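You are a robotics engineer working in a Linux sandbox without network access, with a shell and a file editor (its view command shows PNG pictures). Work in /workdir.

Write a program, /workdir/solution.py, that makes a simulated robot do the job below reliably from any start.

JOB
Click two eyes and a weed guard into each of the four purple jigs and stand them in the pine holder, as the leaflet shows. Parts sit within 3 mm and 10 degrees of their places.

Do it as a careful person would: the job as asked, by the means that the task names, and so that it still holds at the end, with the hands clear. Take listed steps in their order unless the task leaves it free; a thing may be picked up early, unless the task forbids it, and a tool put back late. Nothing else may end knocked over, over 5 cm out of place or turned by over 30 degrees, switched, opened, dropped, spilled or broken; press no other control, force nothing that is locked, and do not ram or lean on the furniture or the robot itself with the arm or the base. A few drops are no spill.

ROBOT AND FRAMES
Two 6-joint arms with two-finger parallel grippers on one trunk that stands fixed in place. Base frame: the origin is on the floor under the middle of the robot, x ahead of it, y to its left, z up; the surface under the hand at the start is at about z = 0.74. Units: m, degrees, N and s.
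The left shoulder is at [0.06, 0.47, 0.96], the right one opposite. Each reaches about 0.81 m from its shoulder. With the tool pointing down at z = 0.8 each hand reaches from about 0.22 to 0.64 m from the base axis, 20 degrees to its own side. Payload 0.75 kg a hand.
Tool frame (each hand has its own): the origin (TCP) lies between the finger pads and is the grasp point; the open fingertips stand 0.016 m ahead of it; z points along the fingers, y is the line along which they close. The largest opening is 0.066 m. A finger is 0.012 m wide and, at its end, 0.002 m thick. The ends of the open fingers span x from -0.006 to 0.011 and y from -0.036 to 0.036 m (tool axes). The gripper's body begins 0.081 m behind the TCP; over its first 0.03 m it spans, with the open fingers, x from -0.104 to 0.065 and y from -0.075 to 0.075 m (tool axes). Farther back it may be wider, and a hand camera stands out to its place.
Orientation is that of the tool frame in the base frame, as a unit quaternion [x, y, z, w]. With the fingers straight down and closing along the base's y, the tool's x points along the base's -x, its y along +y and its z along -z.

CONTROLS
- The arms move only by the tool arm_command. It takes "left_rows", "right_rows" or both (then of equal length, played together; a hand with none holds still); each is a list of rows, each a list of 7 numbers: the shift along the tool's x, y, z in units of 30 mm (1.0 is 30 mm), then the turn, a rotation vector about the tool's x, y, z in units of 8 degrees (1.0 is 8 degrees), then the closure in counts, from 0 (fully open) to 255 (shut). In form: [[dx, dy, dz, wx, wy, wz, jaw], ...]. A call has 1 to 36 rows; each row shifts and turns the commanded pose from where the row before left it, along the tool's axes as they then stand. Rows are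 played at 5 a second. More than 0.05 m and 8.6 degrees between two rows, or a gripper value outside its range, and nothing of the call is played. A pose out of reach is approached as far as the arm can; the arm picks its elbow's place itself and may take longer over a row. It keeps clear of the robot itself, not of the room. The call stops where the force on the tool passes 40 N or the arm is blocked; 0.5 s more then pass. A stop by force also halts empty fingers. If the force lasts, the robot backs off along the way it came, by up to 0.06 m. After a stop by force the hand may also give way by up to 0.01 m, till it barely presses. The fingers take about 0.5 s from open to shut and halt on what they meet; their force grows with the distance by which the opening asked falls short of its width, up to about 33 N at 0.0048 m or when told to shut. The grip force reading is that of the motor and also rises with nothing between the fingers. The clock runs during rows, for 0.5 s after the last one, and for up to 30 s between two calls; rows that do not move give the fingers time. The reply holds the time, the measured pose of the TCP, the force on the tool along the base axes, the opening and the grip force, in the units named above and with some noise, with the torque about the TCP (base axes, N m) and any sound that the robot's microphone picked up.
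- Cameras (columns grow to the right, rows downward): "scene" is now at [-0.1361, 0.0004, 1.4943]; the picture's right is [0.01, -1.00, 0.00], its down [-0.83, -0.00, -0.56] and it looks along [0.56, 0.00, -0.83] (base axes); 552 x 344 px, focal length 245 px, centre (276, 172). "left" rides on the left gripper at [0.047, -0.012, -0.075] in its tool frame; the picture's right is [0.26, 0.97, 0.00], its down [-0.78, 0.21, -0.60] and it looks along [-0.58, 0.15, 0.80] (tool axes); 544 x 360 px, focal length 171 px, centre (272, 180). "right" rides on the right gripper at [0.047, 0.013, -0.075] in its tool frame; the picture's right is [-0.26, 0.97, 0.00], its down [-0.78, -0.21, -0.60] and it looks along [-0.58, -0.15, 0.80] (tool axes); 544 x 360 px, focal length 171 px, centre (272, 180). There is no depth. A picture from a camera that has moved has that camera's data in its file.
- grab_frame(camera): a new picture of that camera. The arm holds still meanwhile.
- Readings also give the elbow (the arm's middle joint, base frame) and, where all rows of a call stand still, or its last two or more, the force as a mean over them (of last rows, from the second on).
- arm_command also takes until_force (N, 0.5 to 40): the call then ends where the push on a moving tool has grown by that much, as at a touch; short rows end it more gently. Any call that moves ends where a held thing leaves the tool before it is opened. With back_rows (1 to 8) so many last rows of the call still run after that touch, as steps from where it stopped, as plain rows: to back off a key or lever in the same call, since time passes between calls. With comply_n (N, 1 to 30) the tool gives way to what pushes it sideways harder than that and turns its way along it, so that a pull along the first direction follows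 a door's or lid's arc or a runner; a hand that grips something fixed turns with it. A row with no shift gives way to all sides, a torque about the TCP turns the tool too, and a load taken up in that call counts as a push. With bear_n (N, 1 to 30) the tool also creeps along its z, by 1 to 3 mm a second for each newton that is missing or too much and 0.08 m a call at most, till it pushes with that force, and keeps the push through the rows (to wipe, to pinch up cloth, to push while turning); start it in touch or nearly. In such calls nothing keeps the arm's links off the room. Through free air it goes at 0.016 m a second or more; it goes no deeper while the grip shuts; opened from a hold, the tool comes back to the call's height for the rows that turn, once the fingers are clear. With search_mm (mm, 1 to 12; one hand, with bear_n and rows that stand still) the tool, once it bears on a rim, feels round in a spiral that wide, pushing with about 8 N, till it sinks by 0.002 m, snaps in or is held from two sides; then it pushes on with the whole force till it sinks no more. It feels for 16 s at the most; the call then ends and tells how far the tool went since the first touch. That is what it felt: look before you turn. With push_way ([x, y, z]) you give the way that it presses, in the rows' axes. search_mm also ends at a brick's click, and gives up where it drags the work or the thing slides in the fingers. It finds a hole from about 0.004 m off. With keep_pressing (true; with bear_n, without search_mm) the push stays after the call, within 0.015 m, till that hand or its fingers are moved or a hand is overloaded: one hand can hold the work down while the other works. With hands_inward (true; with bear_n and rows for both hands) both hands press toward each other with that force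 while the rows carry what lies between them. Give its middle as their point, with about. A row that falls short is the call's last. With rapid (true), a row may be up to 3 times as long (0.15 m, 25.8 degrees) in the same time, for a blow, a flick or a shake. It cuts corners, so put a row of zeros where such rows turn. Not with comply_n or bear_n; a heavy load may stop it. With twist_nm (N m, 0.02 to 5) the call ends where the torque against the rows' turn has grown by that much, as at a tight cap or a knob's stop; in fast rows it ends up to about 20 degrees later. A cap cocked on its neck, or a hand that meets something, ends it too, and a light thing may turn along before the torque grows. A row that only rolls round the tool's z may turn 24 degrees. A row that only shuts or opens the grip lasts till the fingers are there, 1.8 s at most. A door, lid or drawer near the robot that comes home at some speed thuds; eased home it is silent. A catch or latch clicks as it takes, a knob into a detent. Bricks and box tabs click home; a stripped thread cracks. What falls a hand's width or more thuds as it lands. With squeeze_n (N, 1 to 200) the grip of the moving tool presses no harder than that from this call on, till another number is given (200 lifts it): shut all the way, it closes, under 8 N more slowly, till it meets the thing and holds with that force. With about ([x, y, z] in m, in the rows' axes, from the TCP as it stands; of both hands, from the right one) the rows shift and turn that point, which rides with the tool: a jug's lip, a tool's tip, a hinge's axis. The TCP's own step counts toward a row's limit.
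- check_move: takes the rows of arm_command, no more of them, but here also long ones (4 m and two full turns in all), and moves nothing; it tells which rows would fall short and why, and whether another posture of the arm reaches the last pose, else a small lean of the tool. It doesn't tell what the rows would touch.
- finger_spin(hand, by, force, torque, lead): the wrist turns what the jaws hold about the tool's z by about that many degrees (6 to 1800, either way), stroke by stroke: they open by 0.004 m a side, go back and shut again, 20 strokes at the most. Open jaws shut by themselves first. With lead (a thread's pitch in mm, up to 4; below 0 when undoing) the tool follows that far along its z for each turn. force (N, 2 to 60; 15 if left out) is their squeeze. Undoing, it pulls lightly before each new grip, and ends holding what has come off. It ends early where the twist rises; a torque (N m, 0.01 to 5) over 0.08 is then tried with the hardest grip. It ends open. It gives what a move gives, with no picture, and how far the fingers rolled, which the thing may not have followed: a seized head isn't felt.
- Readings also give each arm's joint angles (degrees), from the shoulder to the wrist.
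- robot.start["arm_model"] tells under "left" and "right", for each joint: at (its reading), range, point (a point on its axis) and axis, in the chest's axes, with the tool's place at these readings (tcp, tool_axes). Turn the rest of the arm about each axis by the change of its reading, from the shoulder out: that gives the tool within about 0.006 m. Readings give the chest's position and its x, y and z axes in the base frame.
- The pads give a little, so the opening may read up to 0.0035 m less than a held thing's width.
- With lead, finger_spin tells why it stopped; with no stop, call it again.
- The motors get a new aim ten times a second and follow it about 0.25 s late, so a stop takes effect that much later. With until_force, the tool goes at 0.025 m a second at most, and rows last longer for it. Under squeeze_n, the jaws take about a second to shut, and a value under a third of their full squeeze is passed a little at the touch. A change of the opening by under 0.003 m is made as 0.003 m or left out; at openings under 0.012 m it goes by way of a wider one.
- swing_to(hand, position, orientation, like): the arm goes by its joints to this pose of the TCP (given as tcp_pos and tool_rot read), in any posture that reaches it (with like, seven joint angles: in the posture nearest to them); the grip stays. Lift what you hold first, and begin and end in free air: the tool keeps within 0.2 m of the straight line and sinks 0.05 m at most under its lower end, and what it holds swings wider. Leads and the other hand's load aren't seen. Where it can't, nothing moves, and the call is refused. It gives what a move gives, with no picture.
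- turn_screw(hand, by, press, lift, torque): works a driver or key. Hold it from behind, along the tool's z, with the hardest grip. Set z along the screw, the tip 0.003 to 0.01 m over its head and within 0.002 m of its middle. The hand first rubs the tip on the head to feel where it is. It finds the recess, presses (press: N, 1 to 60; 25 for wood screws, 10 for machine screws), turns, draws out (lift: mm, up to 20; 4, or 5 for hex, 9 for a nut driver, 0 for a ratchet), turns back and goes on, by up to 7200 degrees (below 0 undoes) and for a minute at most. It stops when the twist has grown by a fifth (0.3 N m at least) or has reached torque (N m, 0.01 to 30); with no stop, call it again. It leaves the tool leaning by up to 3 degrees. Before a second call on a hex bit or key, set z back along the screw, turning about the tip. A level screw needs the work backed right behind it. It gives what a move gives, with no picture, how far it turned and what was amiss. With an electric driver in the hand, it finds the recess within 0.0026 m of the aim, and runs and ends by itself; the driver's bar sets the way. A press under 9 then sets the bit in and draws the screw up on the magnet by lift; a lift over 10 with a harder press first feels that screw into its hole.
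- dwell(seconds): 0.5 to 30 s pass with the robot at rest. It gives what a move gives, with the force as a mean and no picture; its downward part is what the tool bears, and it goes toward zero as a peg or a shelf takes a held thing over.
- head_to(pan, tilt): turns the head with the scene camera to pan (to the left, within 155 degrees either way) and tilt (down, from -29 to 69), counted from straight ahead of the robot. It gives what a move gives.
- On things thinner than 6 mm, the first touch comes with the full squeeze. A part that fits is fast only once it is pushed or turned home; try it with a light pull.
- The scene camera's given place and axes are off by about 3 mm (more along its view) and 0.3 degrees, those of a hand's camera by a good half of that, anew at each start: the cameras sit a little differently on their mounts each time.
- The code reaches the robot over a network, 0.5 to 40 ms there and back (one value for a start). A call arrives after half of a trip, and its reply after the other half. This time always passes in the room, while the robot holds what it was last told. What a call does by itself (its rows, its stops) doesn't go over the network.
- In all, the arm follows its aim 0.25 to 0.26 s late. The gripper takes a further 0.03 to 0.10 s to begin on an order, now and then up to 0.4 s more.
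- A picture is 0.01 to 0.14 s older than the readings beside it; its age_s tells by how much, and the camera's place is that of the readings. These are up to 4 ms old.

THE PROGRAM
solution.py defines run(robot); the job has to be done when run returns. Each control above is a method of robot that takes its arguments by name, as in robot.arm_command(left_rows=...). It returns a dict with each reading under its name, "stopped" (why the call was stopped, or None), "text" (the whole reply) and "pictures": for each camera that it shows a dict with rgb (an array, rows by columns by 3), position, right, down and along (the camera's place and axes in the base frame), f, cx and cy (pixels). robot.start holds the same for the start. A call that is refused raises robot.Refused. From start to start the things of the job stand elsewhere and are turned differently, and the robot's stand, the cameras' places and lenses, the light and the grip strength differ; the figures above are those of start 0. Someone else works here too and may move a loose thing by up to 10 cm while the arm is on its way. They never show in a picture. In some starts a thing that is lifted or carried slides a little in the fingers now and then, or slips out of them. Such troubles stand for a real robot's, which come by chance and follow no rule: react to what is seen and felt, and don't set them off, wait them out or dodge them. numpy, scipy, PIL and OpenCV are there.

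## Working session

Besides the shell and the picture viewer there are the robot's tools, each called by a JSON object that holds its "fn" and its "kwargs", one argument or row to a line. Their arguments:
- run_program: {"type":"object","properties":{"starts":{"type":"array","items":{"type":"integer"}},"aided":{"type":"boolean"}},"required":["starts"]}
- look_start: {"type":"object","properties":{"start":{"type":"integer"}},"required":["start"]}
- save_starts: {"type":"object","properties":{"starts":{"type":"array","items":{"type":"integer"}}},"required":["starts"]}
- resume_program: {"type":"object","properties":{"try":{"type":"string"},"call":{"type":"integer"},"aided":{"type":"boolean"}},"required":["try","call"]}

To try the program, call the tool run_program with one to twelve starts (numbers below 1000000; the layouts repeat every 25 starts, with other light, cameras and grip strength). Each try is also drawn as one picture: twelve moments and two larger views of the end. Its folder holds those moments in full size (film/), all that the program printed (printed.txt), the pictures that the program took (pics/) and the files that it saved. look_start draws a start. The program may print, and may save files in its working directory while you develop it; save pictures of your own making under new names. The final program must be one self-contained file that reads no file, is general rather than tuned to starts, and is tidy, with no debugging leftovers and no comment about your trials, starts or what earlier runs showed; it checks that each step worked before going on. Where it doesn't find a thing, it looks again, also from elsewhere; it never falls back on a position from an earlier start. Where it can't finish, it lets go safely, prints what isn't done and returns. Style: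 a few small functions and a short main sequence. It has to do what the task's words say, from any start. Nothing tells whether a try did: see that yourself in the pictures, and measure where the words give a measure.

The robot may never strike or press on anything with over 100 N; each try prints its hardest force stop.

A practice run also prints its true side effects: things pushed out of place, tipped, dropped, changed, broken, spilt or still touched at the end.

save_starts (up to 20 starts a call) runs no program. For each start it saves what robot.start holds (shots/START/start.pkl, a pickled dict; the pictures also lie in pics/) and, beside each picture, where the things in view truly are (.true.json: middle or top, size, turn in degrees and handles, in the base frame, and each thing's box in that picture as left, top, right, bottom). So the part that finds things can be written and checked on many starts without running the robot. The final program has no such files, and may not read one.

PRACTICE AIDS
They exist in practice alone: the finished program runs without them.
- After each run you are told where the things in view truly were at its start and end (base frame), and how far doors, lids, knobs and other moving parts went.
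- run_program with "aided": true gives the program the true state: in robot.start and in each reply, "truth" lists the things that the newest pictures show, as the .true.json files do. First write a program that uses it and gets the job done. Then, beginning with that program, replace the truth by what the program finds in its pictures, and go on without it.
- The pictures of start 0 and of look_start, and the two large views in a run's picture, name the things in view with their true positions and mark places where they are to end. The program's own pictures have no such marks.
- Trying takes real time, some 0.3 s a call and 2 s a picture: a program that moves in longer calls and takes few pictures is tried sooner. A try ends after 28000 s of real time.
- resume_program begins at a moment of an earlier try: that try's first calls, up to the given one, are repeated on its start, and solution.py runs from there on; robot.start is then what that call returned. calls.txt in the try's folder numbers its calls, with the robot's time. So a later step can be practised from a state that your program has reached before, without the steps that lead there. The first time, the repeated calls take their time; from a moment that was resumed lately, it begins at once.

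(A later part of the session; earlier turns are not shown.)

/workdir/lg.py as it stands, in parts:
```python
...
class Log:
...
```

View /workdir/pics/end0.png

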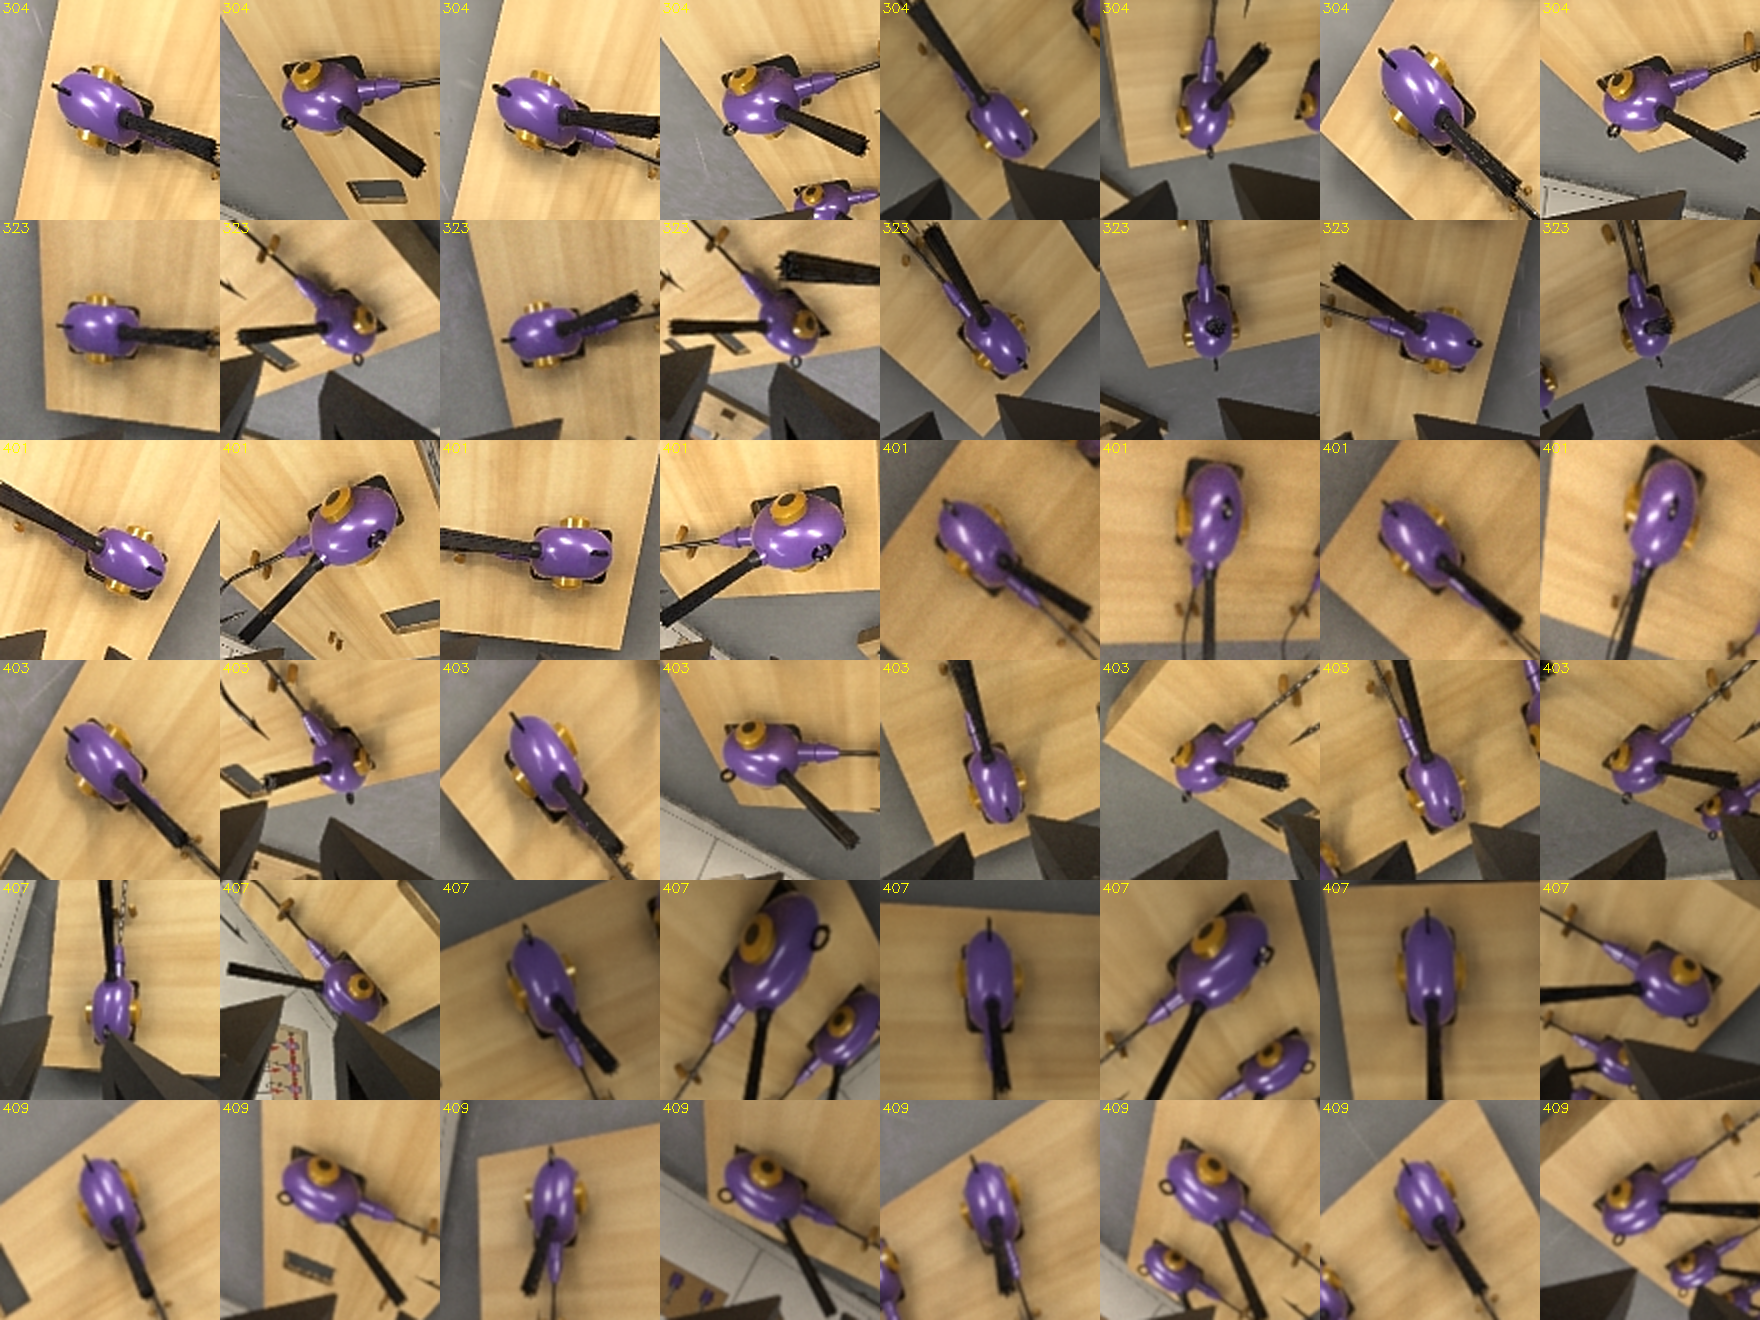

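View /workdir/pics/end1.png

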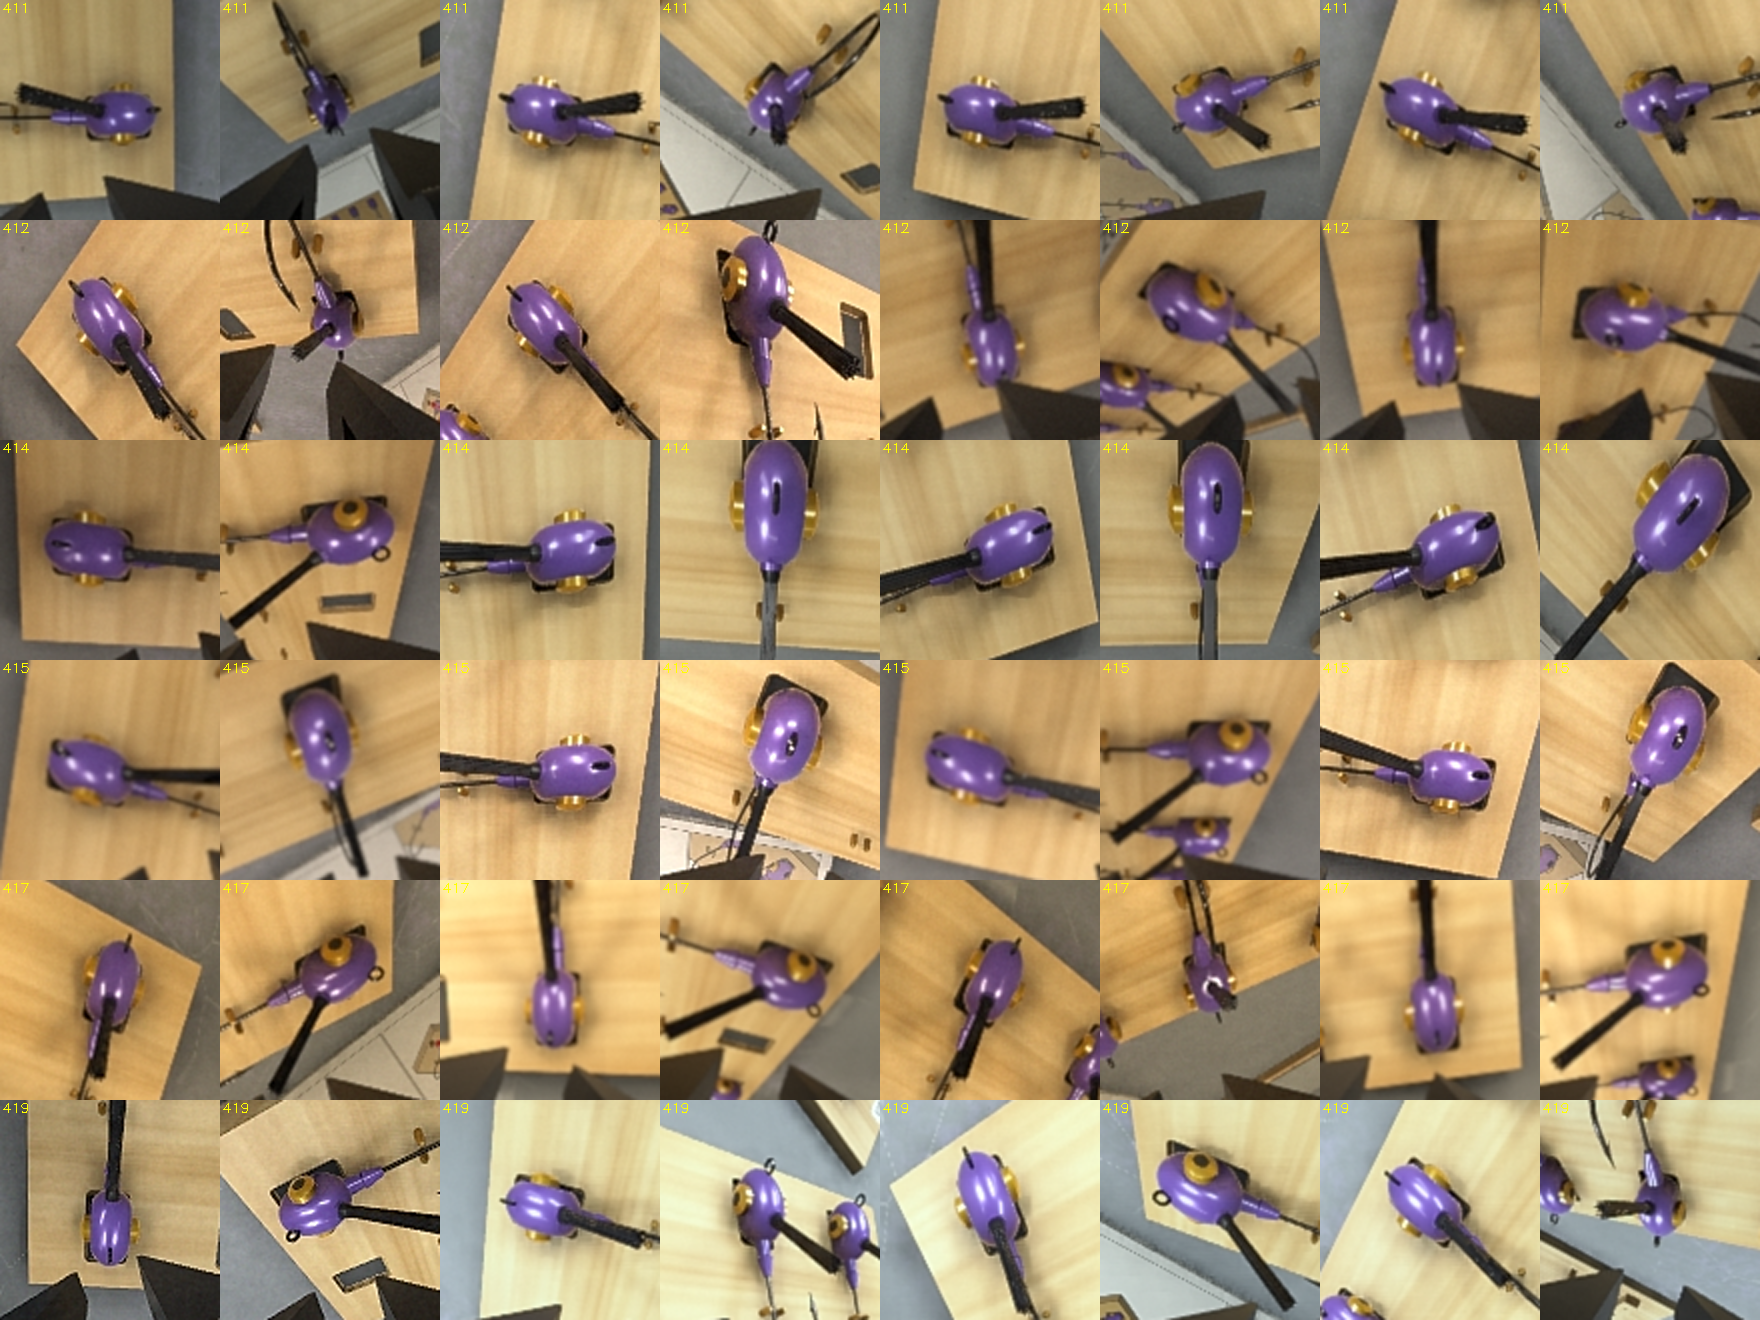

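```bash
cd /workdir; cat > /tmp/x.py <<'EOF'
import sys; sys.path.insert(0,'/workdir')
from lg import *
for d,a,b in (('042_start409',50,66),('042_start409',620,634),('042_start323',340,354),('042_start412',753,768)):
    L=Log(d); print(d)
    for e in L.log:
        if a<=e['n']<=b:
            if e['kind']=='note': print(' ',e['n'],e['tag'],e['text'][:110])
            elif e['kind']=='call': print(' ',e['n'],e['control'],e['tag'],[x[:60] for x in e['extra']],'w',e['r'].get('right_width'),np.round(e['r'].get('left_joint angles',0)),np.round(e['r'].get('right_joint angles',0)))
for d in sorted(glob.glob('/workdir/runs/042_start*')):
    L=Log(d)
    for e in L.log:
        if e['kind']=='note' and e['text'].startswith('EXC'): print(d[-3:],e['n'],e['tag'],e['text'][:90])
EOF
python /tmp/x.py
```

```text
042_start409
  50 arm_command fit:right,left eye [] w 0.0115 [ 34.  50.   0.  67. 109.  64.  26.] [ 25.  39.   0.  81. 100.  68.   5.]
  50 fit:right,left eye push 29.02 -3.09 18.88 
  51 arm_command fit:right,left eye [] w 0.0115 [ 34.  50.   0.  67. 109.  64.  26.] [ 25.  40.   0.  80. 100.  68.   5.]
  51 fit:right,left eye push 33.02 -2.78 19.38 
  52 arm_command fit:right,left eye [] w 0.0115 [ 33.  50.   0.  67. 109.  64.  26.] [ 25.  40.   0.  79. 100.  68.   6.]
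  52 fit:right,left eye push 37.02 -2.99 22.69 
  53 arm_command fit:right,left eye ['heard: snap'] w 0.0115 [ 33.  50.   0.  67. 109.  64.  26.] [25. 41.  0. 78. 99. 68.  7.]
  53 fit:right,left eye push 41.02 -4.09 17.59 heard: snap
  54 arm_command fit:right,left eye [] w 0.0115 [ 33.  50.   0.  67. 109.  64.  26.] [25. 41.  0. 78. 99. 68.  7.]
  55 arm_command fit:right,left eye [] w 0.0189 [ 34.  50.   0.  67. 109.  64.  26.] [25. 41.  0. 78. 99. 68.  7.]
  56 arm_command fit:right,left eye ['stopped in row 3 (right hand): the held thing left the tool;'] w 0.0169 [ 34.  50.   0.  67. 109.  64.  26.] [25. 41.  0. 78. 99. 68.  7.]
  56 fit:right,left eye EXC Refused('it found no way there; nothing moved')
  57 arm_command  [] w 0.016 [ 34.  50.   0.  67. 109.  64.  26.] [20. 38.  0. 84. 97. 73.  5.]
  57  way 22 -0.02 0.98
  58 arm_command  [] w 0.016 [ 0. 20.  0. 85. -0. 70. -0.] [20. 38.  0. 84. 97. 73.  5.]
  59 arm_command  [] w 0.016 [ 0. 20.  0. 85. -0. 70. -0.] [ 0. 20.  0. 84. -0. 70.  0.]
  60 grab_frame  ['taken'] w None 0 0
  60 take_over:right begin
  61 arm_command take_over:right [] w 0.022 [ 0. 20.  0. 85. -0. 70. -0.] [ 0. 20.  0. 84. -0. 70.  0.]
  61 take_over:right way 15 -0.08 0.94
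  62 arm_command take_over:right [] w 0.022 [40. 36.  0. 75. 42. 48.  9.] [ 0. 20.  0. 84. -0. 70.  0.]
  63 grab_frame take_over:right ['taken'] w None 0 0
  64 arm_command take_over:right [] w 0.022 [40. 36.  0. 75. 42. 48.  8.] [31. 35.  0. 72. 52. 61.  7.]
  65 grab_frame take_over:right ['taken'] w None 0 0
  66 arm_command take_over:right [] w 0.022 [40. 36.  0. 75. 42. 48.  8.] [33. 38.  0. 68. 54. 59.  3.]
042_start409
  620 arm_command fit:right,left eye [] w 0.0117 [ 31.  44.   0.  83. 105.  68.  70.] [ 33.  42.   0.  90. 118.  64.  36.]
  620 fit:right,left eye push 13.28 0.03 14.77 
  621 arm_command fit:right,left eye [] w 0.0117 [ 31.  44.   0.  83. 105.  68.  70.] [ 33.  42.   0.  90. 118.  64.  36.]
  621 fit:right,left eye push 17.28 0.15 17.31 
  622 arm_command fit:right,left eye [] w 0.0117 [ 31.  44.   0.  83. 105.  68.  70.] [ 33.  42.   0.  89. 118.  63.  36.]
  622 fit:right,left eye push 21.28 -0.04 18.18 
  623 arm_command fit:right,left eye ['heard: snap'] w 0.0117 [ 30.  44.   0.  83. 105.  68.  70.] [ 33.  43.   0.  87. 118.  64.  38.]
  623 fit:right,left eye push 25.28 -1.26 18.95 heard: snap
  624 arm_command fit:right,left eye [] w 0.0117 [ 30.  44.   0.  83. 105.  68.  70.] [ 33.  43.   0.  87. 118.  64.  38.]
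  625 arm_command fit:right,left eye [] w 0.0184 [ 31.  44.   0.  83. 105.  68.  70.] [ 33.  43.   0.  87. 118.  64.  37.]
  626 arm_command fit:right,left eye ['stopped in row 3 (right hand): the held thing left the tool;'] w 0.0166 [ 31.  44.   0.  83. 104.  68.  71.] [ 33.  43.   0.  87. 118.  64.  38.]
  626 fit:right,left eye EXC Refused('it found no way there; nothing moved')
  627 arm_command  [] w 0.0166 [ 31.  44.   0.  83. 104.  68.  71.] [ 28.  40.   0.  96. 115.  70.  34.]
  627  way 22 -0.06 0.95
  628 arm_command  [] w 0.0166 [ 0. 20.  0. 86. -0. 70.  0.] [ 28.  40.   0.  96. 115.  70.  34.]
  629 arm_command  [] w 0.0166 [ 0. 20.  0. 86. -0. 70.  0.] [-0. 20.  0. 85. -0. 70. -0.]
  630 grab_frame  ['taken'] w None 0 0
  630 take_over:right begin
  631 arm_command take_over:right [] w 0.0216 [ 0. 19.  0. 86. -0. 70.  0.] [ 0. 20.  0. 85. -0. 69. -0.]
  631 take_over:right way 18 -0.04 0.94
  632 arm_command take_over:right [] w 0.0216 [44. 46.  0. 59. 32. 43. 16.] [ 0. 20.  0. 85. -0. 69. -0.]
  633 grab_frame take_over:right ['taken'] w None 0 0
  634 arm_command take_over:right [] w 0.0216 [44. 46.  0. 59. 32. 43. 16.] [ 25.  32.   0.  79.  56.  58. -11.]
042_start323
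  340 arm_command fit:right,left eye [] w 0.0115 [ 30.  30.   0. 100. 114.  65.  13.] [ 37.  38.   0.  88. 108.  61.   5.]
  340 fit:right,left eye push 21.43 -1.96 15.22 
  341 arm_command fit:right,left eye ['heard: snap'] w 0.0115 [ 29.  30.   0. 100. 114.  65.  13.] [ 37.  39.   0.  86. 108.  61.   6.]
  341 fit:right,left eye push 25.43 -2.50 18.12 heard: snap
  342 arm_command fit:right,left eye [] w 0.0115 [ 29.  30.   0. 100. 114.  65.  13.] [ 37.  39.   0.  86. 108.  61.   6.]
  343 arm_command fit:right,left eye [] w 0.0186 [ 30.  30.   0. 100. 114.  65.  13.] [ 37.  39.   0.  86. 107.  61.   6.]
  344 arm_command fit:right,left eye [] w 0.0177 [ 30.  30.   0. 100. 114.  65.  13.] [ 36.  39.   0.  86. 107.  61.   6.]
  345 arm_command fit:right,left eye [] w 0.0177 [ 30.  30.   0. 100. 114.  65.  13.] [ 36.  39.   0.  86. 107.  61.   6.]
  346 arm_command fit:right,left eye ['stopped in row 3 (right hand): the held thing left the tool;'] w 0.0174 [ 30.  30.   0. 100. 114.  65.  13.] [ 35.  38.   0.  89. 107.  63.   5.]
  347 swing_to fit:right,left eye [] w 0.0174 [ 30.  30.   0. 100. 113.  65.  13.] [ 35.  38.   0.  89. 107.  63.   5.]
  348 swing_to fit:right,left eye [] w 0.0174 [ 30.  30.   0. 100. 113.  65.  13.] [ 35.  38.   0.  89. 107.  63.   5.]
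  349 arm_command fit:right,left eye [] w 0.0174 [ 30.  30.   0. 100. 113.  65.  13.] [ 34.  37.   0.  89. 107.  63.   5.]
  350 arm_command fit:right,left eye [] w 0.0174 [ 30.  30.   0. 100. 113.  65.  13.] [ 32.  35.   0.  92. 105.  66.   4.]
  351 grab_frame fit:right,left eye ['taken'] w None 0 0
  351 fit:right,left eye fitted 0.89 0.06 heard: snap
  351 take_over:right begin
  352 arm_command take_over:right [] w 0.0214 [ 30.  30.   0. 100. 113.  65.  13.] [ 32.  35.   0.  92. 105.  66.   4.]
  353 arm_command take_over:right [] w 0.0214 [ 30.  30.   0. 100. 113.  65.  13.] [-0. 20.  0. 85. -0. 70. -0.]
  353 take_over:right way 15 -0.06 0.99
  354 arm_command take_over:right [] w 0.0214 [ 37.  44.   0.  66.  60.  54. -24.] [-0. 20.  0. 85. -0. 70. -0.]
042_start412
  753 arm_command fit:right,left eye [] w 0.0113 [ 32.  46.   0.  85. 119.  73.  14.] [ 30.  38.   0.  92. 109.  63.   4.]
  753 fit:right,left eye push 22.24 -3.22 16.56 
  754 arm_command fit:right,left eye [] w 0.0113 [ 32.  46.   0.  85. 119.  73.  14.] [ 30.  38.   0.  90. 108.  63.   4.]
  754 fit:right,left eye push 26.24 -3.50 17.88 
  755 arm_command fit:right,left eye [] w 0.0113 [ 31.  46.   0.  85. 119.  73.  14.] [ 30.  39.   0.  89. 107.  63.   5.]
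  755 fit:right,left eye push 30.24 -3.87 19.52 
  756 arm_command fit:right,left eye ['heard: snap'] w 0.0115 [ 31.  46.   0.  85. 119.  73.  14.] [ 30.  39.   0.  88. 107.  63.   6.]
  756 fit:right,left eye push 34.24 -4.38 21.02 heard: snap
  757 arm_command fit:right,left eye [] w 0.0115 [ 31.  46.   0.  85. 120.  73.  14.] [ 30.  39.   0.  88. 107.  63.   5.]
  758 arm_command fit:right,left eye [] w 0.0178 [ 32.  46.   0.  85. 120.  73.  14.] [ 30.  39.   0.  88. 107.  63.   6.]
  759 arm_command fit:right,left eye ['stopped in row 3 (right hand): the held thing left the tool;'] w 0.0166 [ 31.  46.   0.  84. 119.  73.  14.] [ 30.  39.   0.  88. 108.  63.   6.]
  760 swing_to fit:right,left eye [] w 0.0166 [ 31.  46.   0.  84. 119.  73.  14.] [ 30.  39.   0.  88. 108.  63.   6.]
  761 swing_to fit:right,left eye [] w 0.0164 [ 31.  46.   0.  84. 119.  73.  14.] [ 30.  39.   0.  88. 107.  63.   6.]
  761 fit:right,left eye EXC Parted('the left arm was stopped in row 3 (right hand): the held thing left the tool; the commanded pose i
  762 arm_command  [] w 0.016 [ 31.  46.   0.  84. 119.  73.  14.] [ 24.  35.   0.  95. 104.  68.   4.]
  762  way 21 0.01 0.96
  763 arm_command  [] w 0.016 [-0. 21.  0. 85.  0. 70. -0.] [ 24.  35.   0.  95. 104.  68.   4.]
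  764 arm_command  [] w 0.016 [-0. 21.  0. 85. -0. 70. -0.] [-0. 20.  0. 85.  0. 70. -0.]
  765 grab_frame  ['taken'] w None 0 0
  765 take_over:right begin
  766 arm_command take_over:right [] w 0.022 [-0. 21.  0. 85. -0. 70. -0.] [-0. 20.  0. 85. -0. 70. -0.]
  766 take_over:right way 19 -0.07 0.93
  767 arm_command take_over:right [] w 0.022 [ 41.  43.   0.  81.  82.  53. -41.] [-0. 19.  0. 85. -0. 70. -0.]
  768 grab_frame take_over:right ['taken'] w None 0 0
304 859 take_over:left EXC Trouble('the hand does not get to its mark')
323 72 fit:right,left eye EXC Parted('the left arm was stopped in row 3 (right hand): the held thing left the tool; 
409 56 fit:right,left eye EXC Refused('it found no way there; nothing moved')
409 626 fit:right,left eye EXC Refused('it found no way there; nothing moved')
411 195 fit:right,guard EXC OutOfReach('the right arm cannot reach that far')
411 210 fit:right,guard EXC OutOfReach('the right arm cannot reach that far')
412 761 fit:right,left eye EXC Parted('the left arm was stopped in row 3 (right hand): the held thing left the tool; 
414 619 take_over:left EXC Trouble('a thing is not where it was expected')
415 1314 fetch_part:right,guard EXC Trouble('the hand does not get to its mark')
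```

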